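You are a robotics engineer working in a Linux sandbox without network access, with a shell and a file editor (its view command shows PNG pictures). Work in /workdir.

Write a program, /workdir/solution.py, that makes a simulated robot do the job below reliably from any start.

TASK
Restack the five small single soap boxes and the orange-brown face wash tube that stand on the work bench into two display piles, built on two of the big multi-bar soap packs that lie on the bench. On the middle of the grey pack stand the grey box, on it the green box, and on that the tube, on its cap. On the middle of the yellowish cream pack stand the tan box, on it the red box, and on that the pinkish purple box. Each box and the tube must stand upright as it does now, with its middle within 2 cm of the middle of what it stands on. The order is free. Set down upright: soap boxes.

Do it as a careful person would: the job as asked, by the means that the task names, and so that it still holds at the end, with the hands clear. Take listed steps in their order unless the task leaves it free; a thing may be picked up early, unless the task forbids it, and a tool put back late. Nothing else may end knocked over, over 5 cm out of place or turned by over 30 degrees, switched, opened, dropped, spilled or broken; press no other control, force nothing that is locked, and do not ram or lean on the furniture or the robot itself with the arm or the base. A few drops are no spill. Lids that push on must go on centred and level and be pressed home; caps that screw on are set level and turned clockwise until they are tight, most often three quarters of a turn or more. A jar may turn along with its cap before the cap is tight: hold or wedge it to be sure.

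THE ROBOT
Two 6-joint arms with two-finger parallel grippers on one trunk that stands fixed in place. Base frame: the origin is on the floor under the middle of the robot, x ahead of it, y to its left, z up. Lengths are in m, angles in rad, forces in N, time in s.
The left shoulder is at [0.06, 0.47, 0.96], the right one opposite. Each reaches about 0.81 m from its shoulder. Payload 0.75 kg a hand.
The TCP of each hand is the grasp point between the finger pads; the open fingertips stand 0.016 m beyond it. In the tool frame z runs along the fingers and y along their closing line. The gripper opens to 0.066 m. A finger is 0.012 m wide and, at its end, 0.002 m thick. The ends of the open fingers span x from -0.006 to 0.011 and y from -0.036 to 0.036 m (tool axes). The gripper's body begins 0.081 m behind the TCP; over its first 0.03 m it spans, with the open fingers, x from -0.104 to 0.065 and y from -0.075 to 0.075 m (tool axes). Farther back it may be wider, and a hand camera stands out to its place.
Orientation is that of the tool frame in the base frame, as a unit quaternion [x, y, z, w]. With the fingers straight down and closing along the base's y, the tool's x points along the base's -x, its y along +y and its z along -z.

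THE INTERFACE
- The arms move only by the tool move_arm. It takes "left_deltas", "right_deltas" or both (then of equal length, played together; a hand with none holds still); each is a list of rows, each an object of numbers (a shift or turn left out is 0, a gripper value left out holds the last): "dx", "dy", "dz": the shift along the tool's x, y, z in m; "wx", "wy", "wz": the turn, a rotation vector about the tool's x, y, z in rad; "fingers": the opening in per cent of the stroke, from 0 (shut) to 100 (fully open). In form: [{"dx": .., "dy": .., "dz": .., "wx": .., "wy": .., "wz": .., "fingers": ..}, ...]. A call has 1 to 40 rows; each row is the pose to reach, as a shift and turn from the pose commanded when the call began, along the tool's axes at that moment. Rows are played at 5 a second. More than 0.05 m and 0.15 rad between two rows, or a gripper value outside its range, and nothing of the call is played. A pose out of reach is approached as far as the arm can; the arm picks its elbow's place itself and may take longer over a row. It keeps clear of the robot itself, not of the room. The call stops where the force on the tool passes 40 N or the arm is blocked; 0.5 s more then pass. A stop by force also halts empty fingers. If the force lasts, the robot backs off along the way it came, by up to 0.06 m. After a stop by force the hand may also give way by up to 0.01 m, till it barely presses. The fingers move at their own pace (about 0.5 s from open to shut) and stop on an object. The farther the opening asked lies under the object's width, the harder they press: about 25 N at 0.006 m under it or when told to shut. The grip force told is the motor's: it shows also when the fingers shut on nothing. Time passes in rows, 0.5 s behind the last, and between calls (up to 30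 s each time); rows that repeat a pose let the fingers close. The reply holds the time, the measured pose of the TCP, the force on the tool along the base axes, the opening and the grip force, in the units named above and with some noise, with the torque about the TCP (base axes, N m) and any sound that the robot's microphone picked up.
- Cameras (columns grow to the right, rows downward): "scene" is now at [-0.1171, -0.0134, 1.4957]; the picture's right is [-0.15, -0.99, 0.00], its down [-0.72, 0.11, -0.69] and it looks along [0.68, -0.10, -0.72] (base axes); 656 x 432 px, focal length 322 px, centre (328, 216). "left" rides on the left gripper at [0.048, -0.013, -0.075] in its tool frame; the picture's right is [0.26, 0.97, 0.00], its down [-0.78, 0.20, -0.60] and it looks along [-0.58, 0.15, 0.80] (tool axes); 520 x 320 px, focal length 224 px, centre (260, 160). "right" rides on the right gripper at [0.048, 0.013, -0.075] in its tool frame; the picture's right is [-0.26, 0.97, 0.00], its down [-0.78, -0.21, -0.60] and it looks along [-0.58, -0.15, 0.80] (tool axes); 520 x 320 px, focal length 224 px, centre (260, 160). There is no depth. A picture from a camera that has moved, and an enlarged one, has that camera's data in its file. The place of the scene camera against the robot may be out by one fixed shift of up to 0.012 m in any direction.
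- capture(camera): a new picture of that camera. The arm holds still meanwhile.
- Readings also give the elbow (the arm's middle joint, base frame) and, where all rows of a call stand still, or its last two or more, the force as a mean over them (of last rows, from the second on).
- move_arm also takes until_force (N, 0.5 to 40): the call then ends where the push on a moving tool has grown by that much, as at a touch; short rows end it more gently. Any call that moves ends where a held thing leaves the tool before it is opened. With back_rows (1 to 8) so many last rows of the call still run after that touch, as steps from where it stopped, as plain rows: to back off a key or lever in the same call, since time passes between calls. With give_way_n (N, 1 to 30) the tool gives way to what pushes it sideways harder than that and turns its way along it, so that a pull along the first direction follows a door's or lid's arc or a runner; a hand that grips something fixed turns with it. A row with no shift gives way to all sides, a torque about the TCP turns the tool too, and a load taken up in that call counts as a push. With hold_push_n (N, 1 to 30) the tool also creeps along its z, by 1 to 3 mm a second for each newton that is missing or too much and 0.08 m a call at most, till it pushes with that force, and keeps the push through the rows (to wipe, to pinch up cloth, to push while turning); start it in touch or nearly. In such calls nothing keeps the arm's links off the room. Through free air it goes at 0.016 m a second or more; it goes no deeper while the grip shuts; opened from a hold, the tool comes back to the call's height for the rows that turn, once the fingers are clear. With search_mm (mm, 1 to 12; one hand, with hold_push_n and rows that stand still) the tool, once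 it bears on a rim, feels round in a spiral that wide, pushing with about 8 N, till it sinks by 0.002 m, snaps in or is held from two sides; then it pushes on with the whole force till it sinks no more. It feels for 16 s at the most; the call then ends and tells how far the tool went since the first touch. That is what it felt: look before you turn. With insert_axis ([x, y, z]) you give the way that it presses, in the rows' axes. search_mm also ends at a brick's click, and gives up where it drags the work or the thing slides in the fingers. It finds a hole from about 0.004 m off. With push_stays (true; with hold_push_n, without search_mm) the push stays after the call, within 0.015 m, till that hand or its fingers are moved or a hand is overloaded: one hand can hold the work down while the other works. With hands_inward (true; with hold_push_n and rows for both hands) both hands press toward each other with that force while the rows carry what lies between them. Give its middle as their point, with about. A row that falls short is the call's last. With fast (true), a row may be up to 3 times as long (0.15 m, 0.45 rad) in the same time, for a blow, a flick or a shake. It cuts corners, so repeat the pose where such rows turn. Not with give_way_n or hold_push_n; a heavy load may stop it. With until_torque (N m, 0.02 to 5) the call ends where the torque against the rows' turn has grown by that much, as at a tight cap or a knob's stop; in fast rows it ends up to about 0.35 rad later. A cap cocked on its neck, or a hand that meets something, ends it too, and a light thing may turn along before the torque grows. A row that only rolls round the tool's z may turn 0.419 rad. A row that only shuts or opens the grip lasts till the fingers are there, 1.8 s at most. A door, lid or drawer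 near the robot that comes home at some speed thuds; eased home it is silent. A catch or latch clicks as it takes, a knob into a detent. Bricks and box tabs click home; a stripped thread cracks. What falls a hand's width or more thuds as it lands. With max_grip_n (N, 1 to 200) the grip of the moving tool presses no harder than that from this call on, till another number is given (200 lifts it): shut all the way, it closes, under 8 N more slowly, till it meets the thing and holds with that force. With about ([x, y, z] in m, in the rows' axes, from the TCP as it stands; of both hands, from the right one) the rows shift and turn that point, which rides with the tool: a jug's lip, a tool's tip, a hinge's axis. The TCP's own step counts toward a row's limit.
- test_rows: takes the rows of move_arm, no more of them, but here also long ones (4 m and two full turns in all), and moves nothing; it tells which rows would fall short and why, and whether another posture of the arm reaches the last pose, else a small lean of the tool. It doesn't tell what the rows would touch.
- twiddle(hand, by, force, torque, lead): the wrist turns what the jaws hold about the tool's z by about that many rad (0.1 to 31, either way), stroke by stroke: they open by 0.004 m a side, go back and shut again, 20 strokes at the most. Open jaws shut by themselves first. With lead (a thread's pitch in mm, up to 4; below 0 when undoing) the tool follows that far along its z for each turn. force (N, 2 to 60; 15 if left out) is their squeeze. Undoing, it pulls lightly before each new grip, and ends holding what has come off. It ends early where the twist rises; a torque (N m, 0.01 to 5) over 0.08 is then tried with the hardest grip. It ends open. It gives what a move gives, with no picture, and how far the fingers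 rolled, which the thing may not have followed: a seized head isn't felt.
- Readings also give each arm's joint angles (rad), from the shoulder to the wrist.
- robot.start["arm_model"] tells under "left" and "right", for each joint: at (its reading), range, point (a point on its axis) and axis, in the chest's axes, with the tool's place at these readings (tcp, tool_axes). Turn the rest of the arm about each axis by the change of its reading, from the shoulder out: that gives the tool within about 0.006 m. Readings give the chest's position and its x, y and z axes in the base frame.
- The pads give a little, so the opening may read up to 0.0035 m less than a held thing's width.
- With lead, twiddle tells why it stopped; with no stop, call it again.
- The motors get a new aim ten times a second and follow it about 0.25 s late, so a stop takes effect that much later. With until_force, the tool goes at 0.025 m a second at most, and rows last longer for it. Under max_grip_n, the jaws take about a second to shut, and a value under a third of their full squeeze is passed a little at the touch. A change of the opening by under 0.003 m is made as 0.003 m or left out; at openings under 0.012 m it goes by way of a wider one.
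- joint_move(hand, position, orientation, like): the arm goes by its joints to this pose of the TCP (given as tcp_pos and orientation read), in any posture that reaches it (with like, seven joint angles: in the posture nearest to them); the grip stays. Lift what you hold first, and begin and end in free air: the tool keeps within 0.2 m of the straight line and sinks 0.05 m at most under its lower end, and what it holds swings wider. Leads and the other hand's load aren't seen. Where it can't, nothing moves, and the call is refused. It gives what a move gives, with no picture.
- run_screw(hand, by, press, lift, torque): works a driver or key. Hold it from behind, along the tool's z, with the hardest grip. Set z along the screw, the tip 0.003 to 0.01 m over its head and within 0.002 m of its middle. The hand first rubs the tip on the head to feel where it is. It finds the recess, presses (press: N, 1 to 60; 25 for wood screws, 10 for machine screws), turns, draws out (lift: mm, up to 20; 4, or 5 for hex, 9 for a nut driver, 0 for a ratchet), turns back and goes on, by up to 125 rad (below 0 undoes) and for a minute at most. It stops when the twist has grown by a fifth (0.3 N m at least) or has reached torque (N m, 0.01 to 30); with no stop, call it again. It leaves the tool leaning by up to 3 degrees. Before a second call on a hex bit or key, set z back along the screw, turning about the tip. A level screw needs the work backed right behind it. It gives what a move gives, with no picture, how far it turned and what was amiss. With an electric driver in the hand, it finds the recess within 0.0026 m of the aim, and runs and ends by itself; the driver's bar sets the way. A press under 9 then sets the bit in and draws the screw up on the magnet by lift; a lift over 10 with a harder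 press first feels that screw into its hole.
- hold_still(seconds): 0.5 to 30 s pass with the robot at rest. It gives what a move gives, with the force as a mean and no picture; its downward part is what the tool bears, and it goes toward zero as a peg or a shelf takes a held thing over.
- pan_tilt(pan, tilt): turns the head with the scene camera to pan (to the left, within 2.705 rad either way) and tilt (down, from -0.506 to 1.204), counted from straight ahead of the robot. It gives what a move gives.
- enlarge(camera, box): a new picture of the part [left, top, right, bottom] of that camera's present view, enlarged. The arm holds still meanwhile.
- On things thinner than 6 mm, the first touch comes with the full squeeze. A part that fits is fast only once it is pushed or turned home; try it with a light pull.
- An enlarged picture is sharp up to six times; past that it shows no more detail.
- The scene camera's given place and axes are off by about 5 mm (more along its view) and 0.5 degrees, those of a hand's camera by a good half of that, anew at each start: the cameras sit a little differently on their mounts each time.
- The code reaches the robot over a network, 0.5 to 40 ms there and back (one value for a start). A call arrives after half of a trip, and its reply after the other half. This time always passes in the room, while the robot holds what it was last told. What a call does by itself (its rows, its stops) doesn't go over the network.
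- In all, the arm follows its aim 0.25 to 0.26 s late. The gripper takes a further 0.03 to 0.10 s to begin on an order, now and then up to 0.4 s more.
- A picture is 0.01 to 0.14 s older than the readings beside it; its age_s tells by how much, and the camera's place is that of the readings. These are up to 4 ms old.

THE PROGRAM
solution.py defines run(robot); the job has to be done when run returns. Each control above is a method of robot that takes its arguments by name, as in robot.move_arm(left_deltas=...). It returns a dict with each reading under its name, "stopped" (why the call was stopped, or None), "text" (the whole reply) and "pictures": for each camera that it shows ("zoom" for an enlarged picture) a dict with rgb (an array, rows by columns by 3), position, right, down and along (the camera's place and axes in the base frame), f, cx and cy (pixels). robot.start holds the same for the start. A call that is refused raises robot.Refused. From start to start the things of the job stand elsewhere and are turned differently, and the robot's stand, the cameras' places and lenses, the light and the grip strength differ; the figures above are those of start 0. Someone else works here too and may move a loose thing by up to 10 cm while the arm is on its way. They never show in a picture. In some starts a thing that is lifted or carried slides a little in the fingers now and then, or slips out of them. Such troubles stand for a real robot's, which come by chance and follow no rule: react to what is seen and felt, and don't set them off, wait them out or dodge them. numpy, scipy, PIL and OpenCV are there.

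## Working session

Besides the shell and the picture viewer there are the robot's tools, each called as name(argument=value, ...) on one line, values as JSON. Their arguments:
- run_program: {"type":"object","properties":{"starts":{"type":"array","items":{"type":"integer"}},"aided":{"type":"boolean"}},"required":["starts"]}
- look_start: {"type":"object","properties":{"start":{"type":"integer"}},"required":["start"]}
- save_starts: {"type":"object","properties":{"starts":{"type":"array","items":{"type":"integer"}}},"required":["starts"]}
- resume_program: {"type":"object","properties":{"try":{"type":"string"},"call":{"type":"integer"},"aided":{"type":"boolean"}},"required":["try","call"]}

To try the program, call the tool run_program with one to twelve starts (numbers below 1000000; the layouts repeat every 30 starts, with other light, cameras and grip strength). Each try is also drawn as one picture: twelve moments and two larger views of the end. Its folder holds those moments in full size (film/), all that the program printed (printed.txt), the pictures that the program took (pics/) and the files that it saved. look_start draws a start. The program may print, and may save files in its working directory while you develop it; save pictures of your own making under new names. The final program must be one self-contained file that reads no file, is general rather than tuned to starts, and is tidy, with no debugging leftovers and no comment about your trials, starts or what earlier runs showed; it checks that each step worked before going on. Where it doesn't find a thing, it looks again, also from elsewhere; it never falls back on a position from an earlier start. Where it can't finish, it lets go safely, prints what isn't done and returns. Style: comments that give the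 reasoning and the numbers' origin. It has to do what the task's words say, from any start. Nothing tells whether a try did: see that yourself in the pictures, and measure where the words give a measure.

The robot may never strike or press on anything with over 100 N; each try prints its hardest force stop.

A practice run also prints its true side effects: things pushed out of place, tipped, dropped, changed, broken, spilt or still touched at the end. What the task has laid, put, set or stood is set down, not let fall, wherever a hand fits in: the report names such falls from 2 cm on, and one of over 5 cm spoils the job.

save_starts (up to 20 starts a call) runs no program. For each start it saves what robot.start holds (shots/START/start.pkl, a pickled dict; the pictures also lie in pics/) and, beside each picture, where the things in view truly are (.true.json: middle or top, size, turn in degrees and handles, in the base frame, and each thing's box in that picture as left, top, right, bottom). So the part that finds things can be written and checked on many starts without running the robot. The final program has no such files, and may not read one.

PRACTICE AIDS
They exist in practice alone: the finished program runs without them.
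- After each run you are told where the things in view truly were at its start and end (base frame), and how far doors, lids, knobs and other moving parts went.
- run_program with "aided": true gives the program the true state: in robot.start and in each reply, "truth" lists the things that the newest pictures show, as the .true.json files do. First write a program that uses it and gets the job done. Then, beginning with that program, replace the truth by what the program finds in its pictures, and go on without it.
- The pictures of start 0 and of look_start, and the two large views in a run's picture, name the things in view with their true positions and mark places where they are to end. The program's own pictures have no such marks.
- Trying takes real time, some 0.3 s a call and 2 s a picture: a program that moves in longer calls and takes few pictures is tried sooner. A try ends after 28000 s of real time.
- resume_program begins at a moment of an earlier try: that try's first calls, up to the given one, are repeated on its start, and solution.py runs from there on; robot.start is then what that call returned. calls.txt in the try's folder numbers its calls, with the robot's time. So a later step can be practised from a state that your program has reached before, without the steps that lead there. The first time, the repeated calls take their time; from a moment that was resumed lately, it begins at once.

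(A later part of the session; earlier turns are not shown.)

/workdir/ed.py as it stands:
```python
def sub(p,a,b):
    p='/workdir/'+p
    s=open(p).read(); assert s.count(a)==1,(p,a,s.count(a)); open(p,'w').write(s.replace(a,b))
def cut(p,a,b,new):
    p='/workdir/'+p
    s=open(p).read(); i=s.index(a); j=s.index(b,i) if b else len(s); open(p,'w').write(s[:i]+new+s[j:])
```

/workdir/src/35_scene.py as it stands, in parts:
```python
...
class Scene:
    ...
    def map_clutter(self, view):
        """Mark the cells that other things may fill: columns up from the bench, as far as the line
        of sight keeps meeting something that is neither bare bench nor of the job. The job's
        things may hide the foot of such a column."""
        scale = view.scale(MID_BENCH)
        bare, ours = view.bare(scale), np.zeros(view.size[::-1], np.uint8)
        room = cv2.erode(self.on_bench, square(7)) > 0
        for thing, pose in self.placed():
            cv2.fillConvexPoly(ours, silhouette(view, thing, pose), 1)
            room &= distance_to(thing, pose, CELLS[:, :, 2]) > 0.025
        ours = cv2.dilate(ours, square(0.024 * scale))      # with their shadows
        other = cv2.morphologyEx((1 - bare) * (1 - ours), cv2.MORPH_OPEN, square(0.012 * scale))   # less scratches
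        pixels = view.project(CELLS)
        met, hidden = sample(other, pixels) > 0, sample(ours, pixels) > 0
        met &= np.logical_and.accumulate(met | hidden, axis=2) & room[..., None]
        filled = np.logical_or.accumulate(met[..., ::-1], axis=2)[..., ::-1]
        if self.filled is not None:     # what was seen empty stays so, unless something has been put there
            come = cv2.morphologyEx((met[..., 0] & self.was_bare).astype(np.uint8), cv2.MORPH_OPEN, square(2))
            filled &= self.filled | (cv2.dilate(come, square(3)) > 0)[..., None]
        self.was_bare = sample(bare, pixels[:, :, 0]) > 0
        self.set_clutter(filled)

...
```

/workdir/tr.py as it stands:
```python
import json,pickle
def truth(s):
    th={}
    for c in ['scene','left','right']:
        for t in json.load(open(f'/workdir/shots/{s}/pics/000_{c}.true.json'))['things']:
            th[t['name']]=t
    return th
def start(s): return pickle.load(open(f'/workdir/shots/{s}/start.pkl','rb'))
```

View /workdir/pics/a.png

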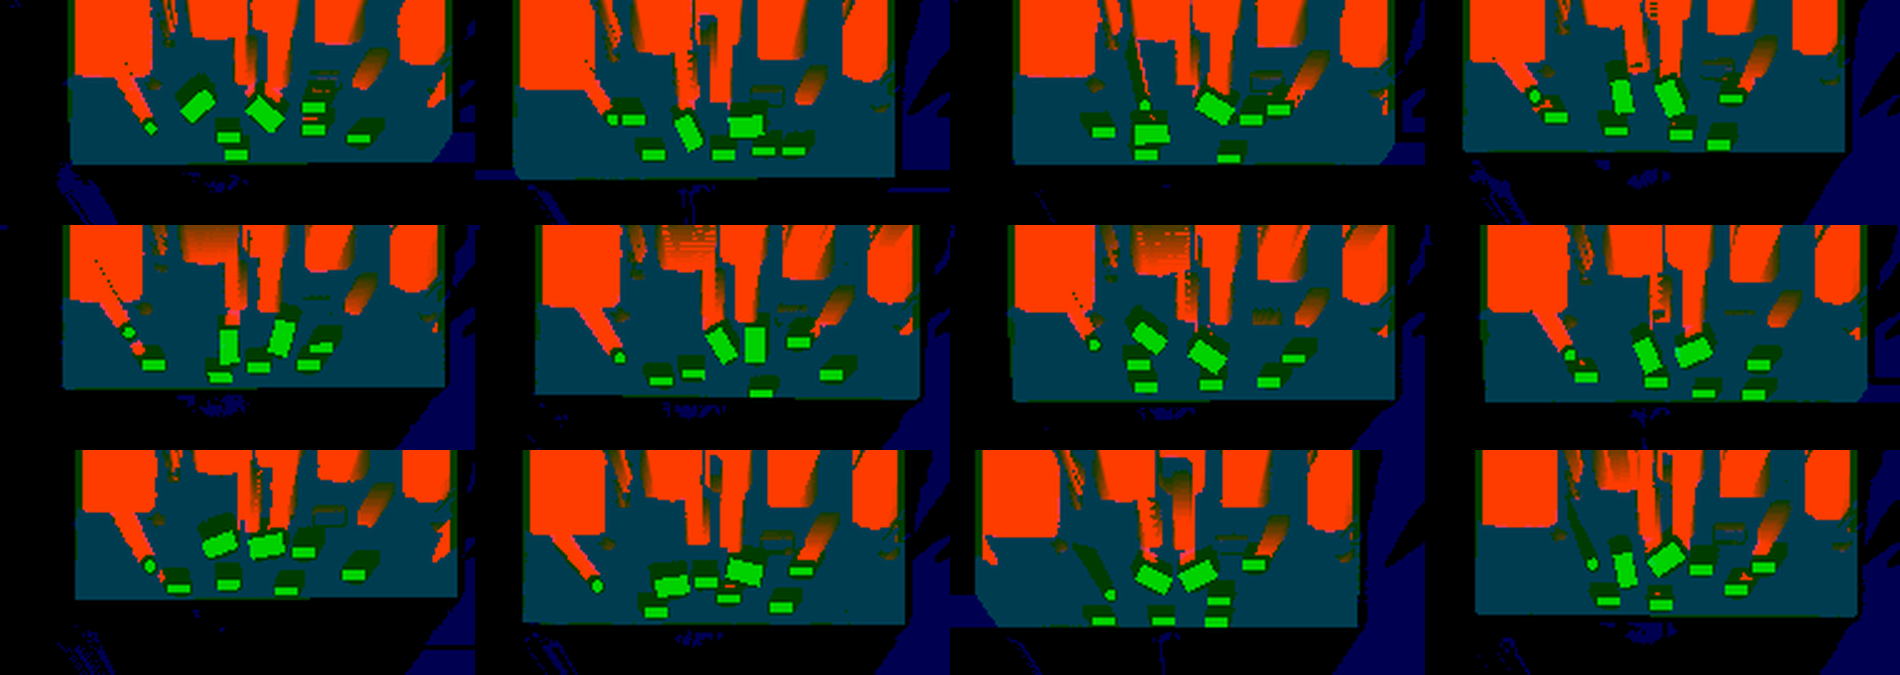

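```bash
cd /workdir; export OMP_NUM_THREADS=1 OPENBLAS_NUM_THREADS=1; python - <<'E'
from ed import *
p='src/35_scene.py'
sub(p,'''        filled = np.logical_or''','''        met[..., 10:] &= met[..., :1]
        filled = np.logical_or''')
sub(p,'''The job's
        things may hide the foot of such a column."""''','''The job's
        things may hide the foot of a low one (10 cm); taller things would show beside them."""''')
E
(python t12.py $(seq 0 2 28) > a.txt &  sleep 100; python t12.py $(seq 1 2 29) > b.txt; wait); cat a.txt b.txt | sort -n | sed 's/  */ /g'
```

```text
 0 tan r> 22 2.4|red r> 29 3.4|purp r> 45 1.1|grey l> 29 9.1|gree l> 37 2.0|tube l> 67 4.5 18s
 1 grey l> 45 1.7|tan r> 22 1.8|gree l> 29 2.4|red r> 22 3.8|purp r> 37 0.7|tube l> 67 2.2 11s
 2 tan r> 37 2.3|grey l> 15 8.8|gree l> 15 0.8|red r_ 15 6.1|red r> 45 0.8|purp r_ 7 11.2|purp r> 52 1.1|tube l> 52 28.0 31s
 3 grey l> 45 1.9|gree l> 52 0.9|tan r_ 15 7.7|tan r> 59 3.5|red r> 59 5.1|purp r> 67 40.7|tube l> 67 2.8 18s
 4 grey l> 52 3.2|tan r> 22 2.1|gree l> 52 1.2|red r> 45 5.8|purp r> 45 1.0|tube l_ 7 9.5|tube l> 75 1.1 12s
 5 grey r> 37 1.9|tan r> 15 1.4|gree r> 59 5.0|red r> 15 1.2|purp r> 37 0.6|tube l> 75 1.9 13s
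 6 grey l> 22 2.4|tan l> 52 4.6|gree l> 29 1.4|red r> 45 1.0|purp r> 52 0.8|tube l> 75 1.0 12s
 7 grey r> 45 5.3|tan r> 22 1.6|gree l> 52 1.5|red r> 29 0.5|purp r> 37 0.7|tube l> 75 1.1 12s
 8 grey l> 45 4.8|tan r> 45 2.2|red r> 52 1.5|purp r> 52 2.3|gree l_ 15 7.2|gree l> 52 2.7|tube l> 82 4.7 20s
 9 grey l> 22 3.0|tan r> 22 1.6|gree l> 52 1.2|red r> 29 0.5|purp r> 29 9.9|tube l> 59 3.0 15s
10 grey l> 15 1.4|tan r> 37 2.9|gree l> 45 0.9|red r> 52 1.0|purp r_ 7 12.2|purp r> 52 0.8|tube l> 75 1.1 19s
11 grey l> 22 1.9|tan r> 45 4.0|gree l> 37 0.7|red r> 52 2.4|purp r> 59 15.9|tube l> 74 1.1 8s
12 grey l> 15 2.3|tan r> 52 1.6|gree l> 37 0.8|red r> 52 1.0|purp r> 52 1.6|tube l> 75 1.0 12s
13 grey l> 52 1.5|tan l> 59 3.6|gree l> 37 1.2|red r> 59 4.4|purp r> 59 6.4|tube l> 75 1.0 3s
14 grey l> 29 2.2|gree l> 52 0.5|red r_ 15 2.8|tan r> 22 9.9|red r> 29 0.5|purp r> 37 0.6|tube l> 67 1.8 12s
15 grey l> 37 2.3|tan r> 15 1.6|gree l> 45 0.9|red r> 15 1.2|purp r> 29 1.8|tube l> 75 1.2 5s
16 grey l> 45 5.8|tan r> 22 1.6|gree l> 52 0.9|red r> 29 0.4|purp r> 37 0.6|tube l> 75 1.1 4s
17 tan r> 45 1.8|red r> 45 1.4|purp r> 52 2.9|tube l_ 52 3.4|grey l> 59 5.5|gree l> 59 7.2|tube l> 82 8.0 21s
18 grey l> 37 1.8|tan l> 52 3.0|gree l> 37 0.7|red r> 45 3.0|purp r> 52 1.7|tube l> 67 2.3 4s
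19 grey l> 15 1.6|tan r> 37 2.0|gree l> 22 1.3|red r> 45 2.9|purp r> 52 1.7|tube l> 75 1.1 4s
20 grey l> 37 5.9|gree l> 52 1.0|tan r_ 15 6.1|tan r> 52 1.8|red r> 52 1.1|purp r> 52 2.2|tube l> 75 1.5 12s
21 grey l> 15 1.8|gree l> 29 1.9|tan r_ 15 6.2|tan r> 52 1.8|red r> 52 1.8|purp r> 52 3.0|tube l> 59 3.3 11s
22 grey l> 52 1.6|tan l> 59 4.6|gree l> 45 1.0|red r> 59 9.1|purp r> 67 11.0|tube l> 59 3.4 7s
23 grey l> 15 3.8|tan r> 15 1.4|gree l> 29 0.7|red r> 15 7.4|purp r> 37 0.7|tube l> 75 1.1 5s
24 grey l> 45 2.1|tan r> 22 4.5|gree l> 37 4.6|red r> 29 0.5|purp r> 37 0.9|tube l> 75 1.2 3s
25 grey l> 15 1.4|tan l> 52 1.8|gree l> 15 0.5|red r> 52 2.6|purp r> 52 2.5|tube l> 75 1.0 5s
26 grey l> 45 1.9|tan r> 29 3.6|red r> 22 2.0|purp r> 37 0.9|gree l_ 7 10.9|gree l> 52 0.8|tube l> 67 2.9 9s
27 grey l> 37 4.5|tan r> 37 2.0|red r> 45 0.8|purp r> 52 1.0|gree l> 37 6.5|tube l> 75 1.2 3s
28 grey l> 15 2.4|tan l> 52 2.4|gree l> 15 0.3|red r> 37 6.3|purp r> 52 2.4|tube l> 52 2.7 5s
29 grey l> 52 1.6|tan r> 29 1.6|gree l> 45 1.2|red r> 37 1.1|purp r> 45 1.0|tube l> 75 1.1 4s
```

```bash
cd /workdir && ls && wc -l src/*.py debug.py && cat build.sh && cat src/00* 2>/dev/null; cat src/10_geometry.py src/20_pictures.py
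```

```text
a.txt
b.txt
build.sh
cam.pkl
cam2.pkl
collect1.py
debug.py
ed.py
exp2.py
exp3.py
kin.py
lib.py
mont.py
pics
runs
shots
solution.py
src
start0
t1.py
t10.py
t11.py
t11b.py
t12.py
t13.py
t14.py
t15.py
t16.py
t17.py
t18.py
t19.py
t2.py
t20.py
t21.py
t22.py
t3.py
t4.py
t5.py
t6.py
t7.py
t8.py
t9.py
tr.py
vis0.py
  150 src/10_geometry.py
  112 src/20_pictures.py
  383 src/30_things.py
  230 src/35_scene.py
   48 src/40_arm.py
  171 src/42_motion.py
  168 src/50_planning.py
  194 src/60_handling.py
  202 src/70_job.py
   84 debug.py
 1742 total
#!/bin/bash
# build.sh final | build.sh FLAGS
cd /workdir
python - "$1" <<'P'
import sys,glob
parts=[open(f).read().strip('\n') for f in sorted(glob.glob('src/[0-9]*.py'))]
s='\n\n\n'.join(parts)+'\n'
if sys.argv[1]!='final': s+=open('debug.py').read()+'_FLAGS = %r\n'%sys.argv[1]
compile(s,'solution.py','exec');open('solution.py','w').write(s);print(len(s.splitlines()),'lines')
P
from collections import namedtuple

import cv2
import numpy as np
from scipy.ndimage import distance_transform_edt, map_coordinates
from scipy.optimize import least_squares
from scipy.spatial.transform import Rotation


class Trouble(Exception):
    """A step did not work out; the job takes a fresh look and plans again."""


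# ---------------------------------------------------------------- geometry

UP = np.array([0.0, 0.0, 1.0])
BENCH_Z = 0.85                          # height of the bench top
BENCH_X, BENCH_Y = (0.20, 0.76), (-0.70, 0.70)   # where the arms can reach it


def turn(vector):
    """Rotation matrix (or a stack of them) of a rotation vector."""
    return Rotation.from_rotvec(vector).as_matrix()


def turn_vector(matrix):
    return Rotation.from_matrix(matrix).as_rotvec()


def frame(position, axes=np.eye(3)):
    pose = np.eye(4)
    pose[:3, :3], pose[:3, 3] = axes, position
    return pose


def apply(pose, points):
    """Points carried by a pose, or by each pose of a stack."""
    return points @ np.swapaxes(pose[..., :3, :3], -1, -2) + pose[..., None, :3, 3]


def nudge(pose, step, about=None):
    """The pose shifted by step[:3] and turned by step[3:], both in base axes."""
    step = np.asarray(step, float)
    about = pose[:3, 3] if about is None else about
    spin = turn(step[..., 3:])
    out = np.broadcast_to(pose, step.shape[:-1] + (4, 4)).copy()
    out[..., :3, :3] = spin @ pose[:3, :3]
    out[..., :3, 3] = about + spin @ (pose[:3, 3] - about) + step[..., :3]
    return out


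def shifted(pose, shift):
    return frame(pose[:3, 3] + shift, pose[:3, :3])


def difference(start, end, about=None):
    """The step that nudges start onto end."""
    about = start[:3, 3] if about is None else about
    spin = end[:3, :3] @ start[:3, :3].T
    return np.r_[end[:3, 3] - about - spin @ (start[:3, 3] - about), turn_vector(spin)]


def levelled(pose):
    """The pose turned about its middle the shortest way until its z points up."""
    axis = np.cross(pose[:3, 2], UP)
    return nudge(pose, np.r_[0, 0, 0, unit(axis) * tilt(pose)])


def tilt(pose):
    return np.arccos(np.clip(pose[2, 2], -1, 1))


def unit(vectors):
    return vectors / np.maximum(np.linalg.norm(vectors, axis=-1, keepdims=True), 1e-12)


def grid(*axes):
    return np.stack(np.meshgrid(*axes, indexing="ij"), -1).reshape(-1, len(axes))


def span(reach, step):
    """Values from -reach to reach, a step apart."""
    count = int(round(reach / step))
    return np.arange(-count, count + 1) * step


class Shape:
    """A solid lofted through level rings of corners, with its middle at the origin."""

    def __init__(self, rings):
        rings = np.asarray(rings, float)
        levels, n = rings.shape[:2]
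        self.corners = rings.reshape(-1, 3)
        self.half = np.abs(self.corners).max(0)
        faces = [[i * n + j, i * n + (j + 1) % n, (i + 1) * n + (j + 1) % n, (i + 1) * n + j]
                 for i in range(levels - 1) for j in range(n)]
        faces += [list(range(n))[::-1], list(range((levels - 1) * n, levels * n))]
        self.faces = [self.corners[face] for face in faces]
        self.middles = np.array([face.mean(0) for face in self.faces])
        self.normals = unit(np.array([np.cross(face, np.roll(face, -1, 0)).sum(0)
                                      for face in self.faces]))
        beside = {}
        for index, face in enumerate(faces):
            for a, b in zip(face, np.roll(face, -1)):
                beside.setdefault((min(a, b), max(a, b)), []).append(index)
        self.ends, self.beside = np.array(list(beside)), np.array(list(beside.values()))
        self.sharp = np.prod(self.normals[self.beside], axis=1).sum(1) < 0.5

    def edges(self, pose, eye, step):
        """Points along the edges seen from eye, their directions, and which are outline."""
        eye = (eye - pose[:3, 3]) @ pose[:3, :3]
        first, second = (((eye - self.middles) * self.normals).sum(1) > 0)[self.beside].T
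        seen = np.flatnonzero((first != second) | (first & second & self.sharp))
        a, b = np.moveaxis(self.corners[self.ends[seen]], 1, 0)
        counts = np.maximum(1, np.round(np.linalg.norm(b - a, axis=1) / step)).astype(int)
        edge = np.repeat(np.arange(len(seen)), counts)
        share = np.concatenate([(np.arange(count) + 0.5) / count for count in counts])
        return a[edge] + share[:, None] * (b - a)[edge], unit(b - a)[edge], (first != second)[seen][edge]

    def surface(self, step):
        """Points about a step apart on the four-sided faces, and their normals."""
        points, normals = [], []
        for face, normal in zip(self.faces, self.normals):
            if len(face) == 4:
                counts = [max(1, int(round(np.linalg.norm(face[k] - face[0]) / step))) for k in (1, 3)]
                s, t = grid(*[(np.arange(c) + 0.5) / c for c in counts]).T[..., None]
                points.append((1 - t) * ((1 - s) * face[0] + s * face[1])
                              + t * ((1 - s) * face[3] + s * face[2]))
                normals.append(np.tile(normal, (len(s), 1)))
        return np.concatenate(points), np.concatenate(normals)


def cuboid(*size):
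    corners = [(1, 1), (-1, 1), (-1, -1), (1, -1)]
    return Shape(np.array([[(x, y, z) for x, y in corners] for z in (-1, 1)]) * size / 2)


# The tube's elliptic sections as fitted to its outline: height over the foot of the cap,
# half the width along the crimp (its x) and half the thickness across it (its y).
TUBE_SECTIONS = np.array([(0.0, 0.0212, 0.0212), (0.025, 0.022, 0.022), (0.05, 0.0237, 0.0207),
                          (0.08, 0.0258, 0.017), (0.11, 0.028, 0.0115), (0.14, 0.0302, 0.0062),
                          (0.17, 0.0322, 0.001)])


def tube_shape():
    angles = np.arange(24) * np.pi / 12
    return Shape([np.c_[a * np.cos(angles), b * np.sin(angles), np.full(24, z - 0.085)]
                  for z, a, b in TUBE_SECTIONS])


# ---------------------------------------------------------------- pictures

def blur(image, sigma):
    return cv2.GaussianBlur(image, (0, 0), max(sigma, 0.3))


def sample(image, pixels):
    """The image's values at an array of (column, row) places."""
    flat = pixels.reshape(-1, 2).astype(np.float32)
    count = len(flat)
    flat = np.resize(flat, (count // 1024 + 1, 1024, 2))    # remap takes no very long rows
    values = cv2.remap(image, flat, None, cv2.INTER_LINEAR, borderMode=cv2.BORDER_REPLICATE)
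    return values.reshape((-1,) + image.shape[2:])[:count].reshape(pixels.shape[:-1] + image.shape[2:])


def square(side):
    return np.ones((max(1, int(side)),) * 2, np.uint8)


# Logarithms of red, green and blue to lightness, redness and yellowness.
OPPONENT = np.array([[1 / 3, 1, 0.5], [1 / 3, -1, 0.5], [1 / 3, 0, -1]], np.float32)


class View:
    """A picture and its camera. Colours are logarithms counted from the bench top's,
    which takes out the light and the camera's brightness and colour cast."""

    def __init__(self, picture, correction=np.eye(4), white=None, balls=()):
        axes = np.array([picture["right"], picture["down"], picture["along"]]).T
        self.pose = correction @ frame(picture["position"], Rotation.from_matrix(axes).as_matrix())
        self.focal = picture["f"]
        self.centre = np.array([picture["cx"], picture["cy"]]) - 0.5
        self.size = np.array(picture["rgb"].shape[1::-1])
        colour = np.log(picture["rgb"].astype(np.float32) + 12) @ OPPONENT   # 12 tames dark grain
        self.white = self.bench_colour(colour) if white is None else white
        self.colour = colour - self.white
        self.balls = balls      # middles and radii of the robot's thick parts
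        self.cache = {}

    @property
    def eye(self):
        return self.pose[:3, 3]

    def project(self, points):
        local = (points - self.eye) @ self.pose[:3, :3]
        return local[..., :2] / np.maximum(local[..., 2:], 1e-3) * self.focal + self.centre

    def scale(self, point):
        """Pixels to a metre at that point."""
        return self.focal / max((point - self.eye) @ self.pose[:3, 2], 0.03)

    def holds(self, pixels):
        return ((pixels > 2) & (pixels < self.size - 3)).all(-1)

    def bench_colour(self, colour):
        """Most of the bench is bare, and lighter than what stands on it or hides it."""
        pixels = self.project(grid(np.arange(0.3, 0.7, 0.01), np.arange(-0.6, 0.6, 0.01), [BENCH_Z]))
        pixels = pixels[self.holds(pixels)]
        values = sample(colour, pixels) if len(pixels) > 50 else colour.reshape(-1, 3)
        return np.median(values[values[:, 0] >= np.median(values[:, 0])], axis=0)

    def blurred(self, sigma):
        key = round(np.log2(max(sigma, 0.5)) * 4)
        if key not in self.cache:
            self.cache[key] = blur(self.colour, 2 ** (key / 4))
        return self.cache[key]

    def clear(self):
        """1 where the picture does not show the robot, which is black in broad patches,
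        though grey on its thick parts where the light falls on them."""
        if "clear" not in self.cache:
            light, red, yellow = np.moveaxis(self.blurred(1.5), -1, 0)
            black = ((light < -1.0) & (np.hypot(red, yellow) < 0.13)).astype(np.uint8)
            black = cv2.morphologyEx(black, cv2.MORPH_OPEN, square(7))
            for middle, radius in self.balls:
                column, row = np.clip(self.project(middle), -1e4, 1e4).astype(int)
                cv2.circle(black, (column, row), int(radius * self.scale(middle)), 1, -1)
            self.cache["clear"] = 1 - cv2.dilate(black, square(9)).astype(np.float32)
        return self.cache["clear"]

    def detail(self, sigma):
        """Lightness at the scale of sigma pixels, less shading, in units of its local contrast."""
        key = ("detail", round(np.log2(max(sigma, 0.7)) * 4))
        if key not in self.cache:
            sigma, clear = 2 ** (key[1] / 4), self.clear()

            def mean(image, width):
                return blur(image * clear, width) / (blur(clear, width) + 1e-3)

            band = mean(self.colour[..., 0], sigma) - mean(self.colour[..., 0], 3 * sigma)
            self.cache[key] = clear * band / np.sqrt(mean(band ** 2, 4 * sigma) + 0.015 ** 2)
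        return self.cache[key]

    def features(self, scale):
        """Colour and busyness of print, both over about 3 mm at scale pixels to a metre."""
        if "features" not in self.cache:
            band = (self.blurred(0.0008 * scale) - self.blurred(0.0025 * scale))[..., 0]
            self.cache["features"] = np.dstack([self.blurred(0.003 * scale),
                                                np.sqrt(blur(band ** 2, 0.003 * scale))])
        return self.cache["features"]

    def bare(self, scale):
        """1 where the picture shows bare bench: pale, grey and unprinted."""
        light, red, yellow, busy = np.moveaxis(self.features(scale), -1, 0)
        return ((light > -0.35) & (np.hypot(red, yellow) < 0.05) & (busy < 0.035)).astype(np.uint8)


def contrast(step):
    """Size of a colour step; hue counts more, as shadows leave it alone."""
    return np.sqrt(step[..., 0] ** 2 + 3 * (step[..., 1:] ** 2).sum(-1))
```

```bash
cd /workdir && cat src/30_things.py
```

```text
# ---------------------------------------------------------------- things, and how they are seen

PRINT_SCALES = (0.002, 0.0009)          # the patterns repeat every 10 mm, letters are 1 mm strokes
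UNSEEN = 0.25                           # a hidden edge scores as much as a line drawn at random
REFUTED, CONFIRMED, CERTAIN = 0.3, 0.47, 0.75    # degrees of evidence


class Thing:
    """One of the job's things: its form, its colours, where it is and the print seen on it."""

    def __init__(self, name, size, shape, top, side):
        self.name, self.size, self.shape = name, np.array(size), shape
        self.colours = np.array([side, top])
        self.is_box, self.is_pack, self.is_tube = (name.endswith(kind) for kind in ("box", "pack", "tube"))
        # Its axes as it stands upright, and as it may lie: the tube leans on its crimp then.
        self.rests = [turn(np.array(vector) * np.pi / 2) for vector in
                      [(0, 0, 0)] + [(1, 0, 0), (0, 1, 0)] * self.is_box + [(1.1, 0, 0), (-1.1, 0, 0)] * self.is_tube]
        self.pose = self.last = None
        self.spots, self.spot_normals = shape.surface(0.011)
        self.skin, self.skin_normals = shape.surface(0.0016)
        self.print = np.zeros((len(self.skin), len(PRINT_SCALES)), np.float32)
        self.sharpness = np.zeros(len(self.skin))       # 0 where the print is not yet known

    @property
    def position(self):
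        return self.pose[:3, 3]

    def lose(self):
        """It is no longer known where it is, only where it was last."""
        if self.pose is not None:
            self.pose, self.last = None, self.position


def job_things():
    """Sizes in m. Colours (lightness, redness, yellowness against the bench top) are the
    medians of a face that looks up and of one that looks sideways. The drawn outlines are a
    little smaller than the things: boxes have eased edges, packs lie in clear film."""
    box = (0.09, 0.037, 0.064), cuboid(0.0895, 0.0364, 0.0634)
    things = [
        Thing("red box", *box, (-0.26, 0.29, 0.25), (-0.79, 0.37, 0.29)),
        Thing("purple box", *box, (-0.16, 0.17, -0.04), (-0.65, 0.23, -0.02)),
        Thing("tan box", *box, (-0.17, 0.12, 0.23), (-0.59, 0.10, 0.25)),
        Thing("green box", *box, (-0.06, -0.03, 0.17), (-0.51, -0.01, 0.19)),
        Thing("tube", (0.064, 0.044, 0.17), tube_shape(), (-0.35, 0.29, 0.33), (-0.70, 0.29, 0.33)),
        Thing("cream pack", (0.081, 0.138, 0.056), cuboid(0.078, 0.134, 0.055),
              (-0.19, 0.02, 0.10), (-0.48, 0.04, 0.17)),
        Thing("grey pack", (0.072, 0.132, 0.059), cuboid(0.069, 0.128, 0.058),
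              (-0.20, 0.0, -0.02), (-0.50, 0.0, 0.0)),
        Thing("grey box", *box, (-0.03, -0.03, -0.02), (-0.68, -0.01, -0.01)),
    ]
    return {thing.name: thing for thing in things}


def unhidden(view, pose, others):
    """A picture that is 1 where neither the robot nor a nearer thing is in the way."""
    free = view.clear().copy()
    for other, where in others:
        corners = apply(where, other.shape.corners)
        nearer = np.linalg.norm(where[:3, 3] - view.eye) < np.linalg.norm(pose[:3, 3] - view.eye) - 1e-6
        if nearer and ((corners - view.eye) @ view.pose[:3, 2]).min() > 0.01:
            cv2.fillConvexPoly(free, silhouette(view, other, where), 0)
    return free


def distance_to(thing, pose, points):
    """Signed distance from the points to the thing; the tube counts as a stack of rounded slabs."""
    local = (points - pose[:3, 3]) @ pose[:3, :3]
    half, rounding = thing.size / 2, np.zeros(1)
    if thing.is_tube:
        a, b = (np.interp(local[..., 2] + half[2], TUBE_SECTIONS[:, 0], TUBE_SECTIONS[:, k]) for k in (1, 2))
        half, rounding = np.stack([a - b, 0 * b, b * 0 + half[2] - b], -1), b
    beyond = np.abs(local) - half
    return np.linalg.norm(np.maximum(beyond, 0), axis=-1) + np.minimum(beyond.max(-1), 0) - rounding


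def silhouette(view, thing, pose):
    return cv2.convexHull(np.clip(view.project(apply(pose, thing.shape.corners)), -1e4, 1e4).astype(np.int32))


def facing(view, pose, points, normals):
    """Cosine between the faces' normals and the way to the camera."""
    return (unit(view.eye - apply(pose, points)) * (normals @ np.swapaxes(pose[..., :3, :3], -1, -2))).sum(-1)


def likeness(features, colour):
    """0 to 1: how well features agree with a colour. The bare bench is as pale as
    some of the things, but those are printed all over."""
    vivid = np.hypot(*colour[1:])
    off = ((features[..., 0] - colour[0]) / 0.25) ** 2
    # Light thrown back by the bench washes vivid colours out more or less, but leaves their hue.
    along, tolerance = unit(colour[1:]), 0.028 + 0.17 * vivid
    change = features[..., 1:3] - colour[1:]
    off += (change @ along / (tolerance + 0.25 * vivid ** 2)) ** 2 + (change @ [along[1], -along[0]] / tolerance) ** 2
    return np.exp(-off / 2) * np.clip((features[..., 3] - 0.015) / 0.025 + (vivid > 0.3), 0, 1)


def likeness_maps(view, thing, scale):
    """Pictures of the likeness to the thing's side, to its top and to either."""
    if thing.name not in view.cache:
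        side, top = (likeness(view.features(scale), colour) for colour in thing.colours)
        maps = np.dstack([side, top, np.maximum(side, top)]).astype(np.float32)
        view.cache[thing.name] = np.where(view.clear()[..., None] > 0, maps, np.float32(0.3))
    return view.cache[thing.name]


def colour_score(view, thing, poses, scale):
    """For each pose, the share of the thing's seen faces that shows its colours."""
    maps, scores = likeness_maps(view, thing, scale), []
    for some in np.array_split(poses, len(poses) // 500 + 1):
        pixels = view.project(apply(some, thing.spots))
        weight = np.maximum(facing(view, some, thing.spots, thing.spot_normals), 0)
        side, top, _ = np.moveaxis(sample(maps, pixels), -1, 0)
        value = np.where(some[:, 2, :3] @ thing.spot_normals.T > 0.7, top, side)
        scores.append((np.where(view.holds(pixels), value, 0.2) * weight).sum(1) / weight.sum(1))
    return np.concatenate(scores)


def edge_points(view, thing, pose, step):
    """Points on the thing's seen edges, their pixels, the ways along and (outward) across
    the edges in the picture, and which of them are outline."""
    points, ways, outline = thing.shape.edges(pose, view.eye, step)
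    pixels = view.project(apply(pose, points))
    along = unit(view.project(apply(pose, points + 1e-4 * ways)) - pixels)
    across = along[:, ::-1] * [1, -1]
    across *= np.where(((pixels - pixels.mean(0)) * across).sum(1, keepdims=True) < 0, -1, 1)
    return points, pixels, along, across, outline


def outline_score(view, thing, pose, poses, width, scale, free=None):
    """For each of the poses near pose: how much of its edges the picture shows within width,
    and how much more of the thing's colours lie just inside its outline than outside."""
    points, _, along, across, outline = edge_points(view, thing, pose, 0.005)
    near = view.scale(pose[:3, 3])
    reach = max(width * near, 0.8)
    image = view.blurred(0.6 * reach)
    pixels = view.project(apply(poses, points))
    # A true edge keeps its sign over some millimetres; the print's little steps do not.
    step = contrast(sum(sample(image, pixels + k * near * along + reach * across)
                        - sample(image, pixels + k * near * along - reach * across)
                        for k in (-0.003, 0, 0.003)) / 3)
    seen = view.holds(pixels) * sample(view.clear() if free is None else free, pixels)
    edges = (seen * step / (step + 0.2) + (1 - seen) * UNSEEN).mean(-1)
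    alike = likeness_maps(view, thing, scale)[..., 2].copy()
    rim, out = pixels[:, outline], near * across[outline]
    drop = seen[:, outline] * (sample(alike, rim - 0.005 * out) - sample(alike, rim + 0.008 * out))
    return edges + 0.5 * drop.mean(-1)


def known_print(view, thing, pose, stride=1):
    """Indices of the learnt skin points that face the camera."""
    known = np.flatnonzero(thing.sharpness > 0)[::stride]
    return known[facing(view, pose, thing.skin[known], thing.skin_normals[known]) > 0.25]


def print_score(view, thing, pose, poses, level, free=None):
    """For each of the poses near pose, the correlation of the learnt print with the
    picture and the area of print (m^2) that it rests on."""
    known = known_print(view, thing, pose, 3)
    image = view.detail(PRINT_SCALES[level] * view.scale(pose[:3, 3]))
    pixels = view.project(apply(poses, thing.skin[known]))
    seen = view.holds(pixels) * sample(view.clear() if free is None else free, pixels)
    value, learnt = sample(image, pixels), thing.print[known, level]
    norm = np.sqrt((seen * value ** 2).sum(-1) * (seen * learnt ** 2).sum(-1))
    return (seen * value * learnt).sum(-1) / (norm + 5), seen.sum(-1) * 3 * 0.0016 ** 2


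def learn_print(view, thing, pose, others):
    """Keep the print of those parts of the thing that this view shows best so far."""
    pixels = view.project(apply(pose, thing.skin))
    scale = view.scale(pose[:3, 3])
    free = cv2.erode(unhidden(view, pose, others), square(2 * int(0.002 * scale) + 1))
    cosine = facing(view, pose, thing.skin, thing.skin_normals)
    sharpness = np.where(cosine > 0.25, cosine * scale, 0) * view.holds(pixels) * (sample(free, pixels) > 0.99)
    better = sharpness > 1.6 * thing.sharpness
    if better.any():
        for level, size in enumerate(PRINT_SCALES):
            thing.print[better, level] = sample(view.detail(size * scale), pixels[better])
        thing.sharpness[better] = sharpness[better]


def misfit(view, thing, pose, others, reach):
    """A function that tells how badly a pose within reach of this one explains the picture:
    the gaps from the thing's edges to the picture's, and the differences of the print."""
    scale, free = view.scale(pose[:3, 3]), unhidden(view, pose, others)
    points, pixels, along, across, _ = edge_points(view, thing, pose, 0.003)
    seen = view.holds(pixels) & (sample(free, pixels) > 0.99)
    points, pixels, along, across = points[seen], pixels[seen], along[seen], across[seen]
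    radius = max(2, int(round(reach * scale)))
    offsets = np.arange(-radius - 2, radius + 3)
    lines = pixels[:, None] + offsets[:, None] * across[:, None]
    profile = np.mean([sample(view.blurred(0.7), lines + k * scale * along[:, None])
                       for k in span(0.0012, 0.0006)], axis=0)
    strength, offsets = contrast(profile[:, 2:] - profile[:, :-2]), offsets[1:-1]
    best = (strength * np.exp(-0.5 * (offsets / radius) ** 2))[:, 1:-1].argmax(1) + 1
    before, peak, after = (strength[np.arange(len(best)), best + k] for k in (-1, 0, 1))
    fraction = np.clip(0.5 * (before - after) / np.minimum(before - 2 * peak + after, -1e-6), -1, 1)
    found = pixels + (offsets[best] + fraction)[:, None] * across
    weight = peak / (peak + 0.1) / (0.4 + 0.3 * radius)

    level = 0 if reach > 0.002 else 1
    known = known_print(view, thing, pose, 2)
    pixels = view.project(apply(pose, thing.skin[known]))
    known = known[view.holds(pixels) & (sample(free, pixels) > 0.99)]
    image = view.detail(PRINT_SCALES[level] * scale) if len(known) else view.clear()
    skin, learnt = thing.skin[known], thing.print[known, level]

    def residuals(trial):
        gaps = ((view.project(apply(trial, points)) - found) * across).sum(1) * weight
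        prints = smooth_sample(image, view.project(apply(trial, skin))) - learnt
        return np.r_[0.5 * gaps / np.sqrt(1 + np.abs(gaps)), 0.3 * prints]   # far gaps count little
    return residuals


def smooth_sample(image, pixels):
    """As sample, but free of its 1/32 pixel steps, so that it can be differentiated."""
    return map_coordinates(image, pixels[:, ::-1].T, order=1, mode="nearest")


def fit(sights, poses_of, spread, start=None, reaches=(0.003, 0.0015, 0.001)):
    """The parameters that best explain the sights, a list of (view, thing, others).
    poses_of gives a pose for each sight; spread is how far from zero a parameter may be expected."""
    values = np.zeros(len(spread)) if start is None else start
    for reach in reaches:
        terms = [misfit(view, thing, pose, others, reach)
                 for (view, thing, others), pose in zip(sights, poses_of(values))]

        def residuals(change):
            trial = values + change
            return np.concatenate([term(pose) for term, pose in zip(terms, poses_of(trial))] + [trial / spread])

        values = values + least_squares(residuals, np.zeros(len(spread)), x_scale=spread, max_nfev=8, ftol=1e-3).x
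    return values


def doubt(shift, angle):
    return np.r_[[shift] * 3, [angle] * 3]


def peaks(scores, places, count, apart):
    """Indices of the best scores whose places lie apart from each other."""
    chosen, scores = [], scores.astype(float)
    while len(chosen) < count and np.isfinite(scores.max()):
        chosen.append(scores.argmax())
        scores[np.linalg.norm(places - places[chosen[-1]], axis=1) < apart] = -np.inf
    return chosen


def slide(values):
    """The step of a thing that moves by x, y and yaw on a level face."""
    values = np.asarray(values, float)
    return np.concatenate([values[..., :2], np.zeros(values.shape[:-1] + (3,)), values[..., 2:]], -1)


def rest_height(thing, axes):
    return -(thing.shape.corners @ axes[2]).min()


def search(view, thing, rest, places, known):
    """Likely poses of the thing at any of the places, lying as rest has it: (score, pose), best
    first. known are the other things with their poses: it cannot be where they are."""
    places = places + rest_height(thing, rest) * UP
    scale = view.scale(places.mean(0))
    for other, where in known:
        local = np.abs(apply(np.linalg.inv(where), places))
        places = places[(local > other.size / 2 + 0.015).any(1)]
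    if not len(places):
        return []
    alike = sample(blur(likeness_maps(view, thing, scale)[..., 2], 0.012 * scale), view.project(places))
    places = places[alike >= max(np.sort(alike)[-2000:][0], 0.4 * alike.max())]
    laid = frame((0, 0, 0), rest)
    poses = nudge(laid, np.c_[np.repeat(places, 6, 0), np.zeros((6 * len(places), 2)),
                              np.tile(np.arange(6) * np.pi / 6, len(places))])
    results = []
    for index in peaks(colour_score(view, thing, poses, scale), poses[:, :3, 3], 5, 0.04):
        pose = poses[index]
        for shift, step, yaws, width in ((0.02, 0.004, span(np.pi / 2, np.pi / 18), 0.003),
                                         (0.006, 0.002, span(0.2, 0.05), 0.0018),
                                         (0.002, 0.001, span(0.04, 0.02), 0.0012)):
            trials = []
            for turned in nudge(pose, slide(grid([0], [0], yaws))):
                near = nudge(turned, slide(grid(span(shift, step), span(shift, step), [0])))
                scores = outline_score(view, thing, turned, near, width, scale)
                trials.append((scores.max(), near[scores.argmax()]))
            scores, best = map(np.array, zip(*trials))
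            scores = scores + 0.5 * colour_score(view, thing, best, scale)
            pose = best[scores.argmax()]
        results.append((scores.max(), pose))
    return sorted(results, key=lambda result: -result[0])


def evidence(view, thing, pose, others):
    """How well the picture bears the pose out, and how much of the thing (m^2) it shows.
    A true pose gives the print a correlation of 0.5 to 0.9, a false one under 0.3; a crisp
    outline adds to that. The tube is mostly plain, so its outline alone has to tell."""
    free, scale = unhidden(view, pose, others), view.scale(pose[:3, 3])
    pixels = edge_points(view, thing, pose, 0.005)[1]
    share = (view.holds(pixels) * sample(free, pixels)).mean()
    outline = outline_score(view, thing, pose, pose[None], 0.001, scale, free)[0]
    outline = (outline - UNSEEN * (1 - share)) / max(share, 0.3)
    if thing.is_tube:
        return outline, share ** 3 * thing.size[0] * thing.size[2]
    match, area = print_score(view, thing, pose, pose[None], 1, free)
    return match[0] + max(0.0, outline - 0.55), area[0]


def track(view, thing, guess, reach, others, spread, about=None):
    """The thing's pose, sought up to reach to either side of the guess as the camera sees it.
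    spread is the doubt in the guess (shifts, and turns about that point), for what the
    picture leaves open."""
    about = guess[:3, 3] if about is None else about
    distance = np.linalg.norm(guess[:3, 3] - view.eye)
    ray = (guess[:3, 3] - view.eye) / distance
    side = unit(np.cross(ray, view.pose[:3, 1]))
    swings = np.array([side, np.cross(ray, side)]) / distance
    scale, free = view.scale(guess[:3, 3]), unhidden(view, guess, others)

    def around(pose, shift, step, width, level=0):
        turns = grid(span(shift, step), span(shift, step)) @ swings
        poses = nudge(pose, np.c_[0 * turns, turns], view.eye)
        match, area = print_score(view, thing, pose, poses, level, free)
        return poses, outline_score(view, thing, pose, poses, width, scale, free) + match * area / (area + 1e-3)

    poses, scores = around(guess, reach, 0.0025, 0.003)
    scores += 0.5 * colour_score(view, thing, poses, scale)
    scores -= 0.1 * ((poses[:, :3, 3] - guess[:3, 3]) ** 2).sum(1) / reach ** 2
    depths = [0] if distance > 0.5 or reach < 0.01 else span(0.012, 0.012)   # from afar depth hardly shows
    found = []
    for index in peaks(scores, poses[:, :3, 3], 3, 0.008):
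        trials = []
        for depth, roll in grid(depths, span(0.06, 0.06)):
            near, values = around(nudge(poses[index], np.r_[depth * ray, roll * ray]), 0.003, 0.0015, 0.002)
            trials.append((values.max(), near[values.argmax()]))
        start = difference(guess, max(trials, key=lambda trial: trial[0])[1], about)
        step = fit([(view, thing, others)], lambda step: [nudge(guess, step, about)], spread, start)
        pose = nudge(guess, step, about)
        found.append((around(pose, 0, 1, 0.001, 1)[1][0], pose))
        belief, area = evidence(view, thing, pose, others)
        if belief > CERTAIN and area > 2e-3:
            break
    return max(found, key=lambda result: result[0])[1]


def settle_on_level(view, thing, pose, others):
    """The pose refined by shifts and turns on the level face that the thing stands on."""
    return nudge(pose, slide(fit([(view, thing, others)], lambda step: [nudge(pose, slide(step))],
                                 np.array([0.01, 0.01, 0.1]))))


def track_in_hand(view, thing, hand, held, others):
    """The pose of a thing that was at held in the hand, and may have slid and turned since."""
    scale, free = view.scale(hand[:3, 3]), unhidden(view, hand @ held, others)

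    def scan(pose, shifts, turns, width):
        trials = []
        for angle in turns:
            turned = nudge(pose, np.r_[0, 0, 0, angle * hand[:3, 1]], hand[:3, 3])
            near = nudge(turned, np.c_[shifts, 0 * shifts])
            scores = outline_score(view, thing, turned, near, width, scale, free)
            if not thing.is_tube:
                scores += print_score(view, thing, turned, near, 0, free)[0]
            trials.append((scores.max(), near[scores.argmax()]))
        return max(trials, key=lambda trial: trial[0])[1]

    def refine(pose):
        shifts = grid(span(0.004, 0.002), span(sway, 0.0015), span(0.004, 0.002)) @ hand[:3, :3].T
        pose = scan(pose, shifts, span(0.05, 0.025), 0.0015)
        local = np.linalg.inv(hand) @ pose
        step = fit([(view, thing, others)], lambda step: [hand @ nudge(local, step)],
                   np.array([0.003, sway, 0.003, 0.003, 0.05, 0.003]))
        pose = hand @ nudge(local, step)
        return evidence(view, thing, pose, others)[0], pose

    # The pads centre the thing and square it up. Only from close by can a camera tell better.
    across = held[:3, np.abs(held[1, :3]).argmax()]
    held = nudge(held, np.r_[0, -held[1, 3], 0, np.cross(across, [0, np.sign(across[1]), 0])])
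    sway = 0.003 if np.linalg.norm(view.eye - hand[:3, 3]) < 0.2 else 0.0002
    found = [refine(hand @ held)]
    if found[0][0] < CERTAIN:
        # It slides downward, at most until it leaves the fingertips, or up where it is set on something.
        aside = unit(np.cross(hand[:3, 1], UP))
        shifts = grid(span(0.015, 0.0025), np.arange(-0.02, 0.056, 0.0025)) @ [aside, np.cross(hand[:3, 1], aside)]
        found.append(refine(scan(hand @ held, shifts, span(0.7, 0.07), 0.0025)))
    return max(found, key=lambda result: result[0])[1]
```

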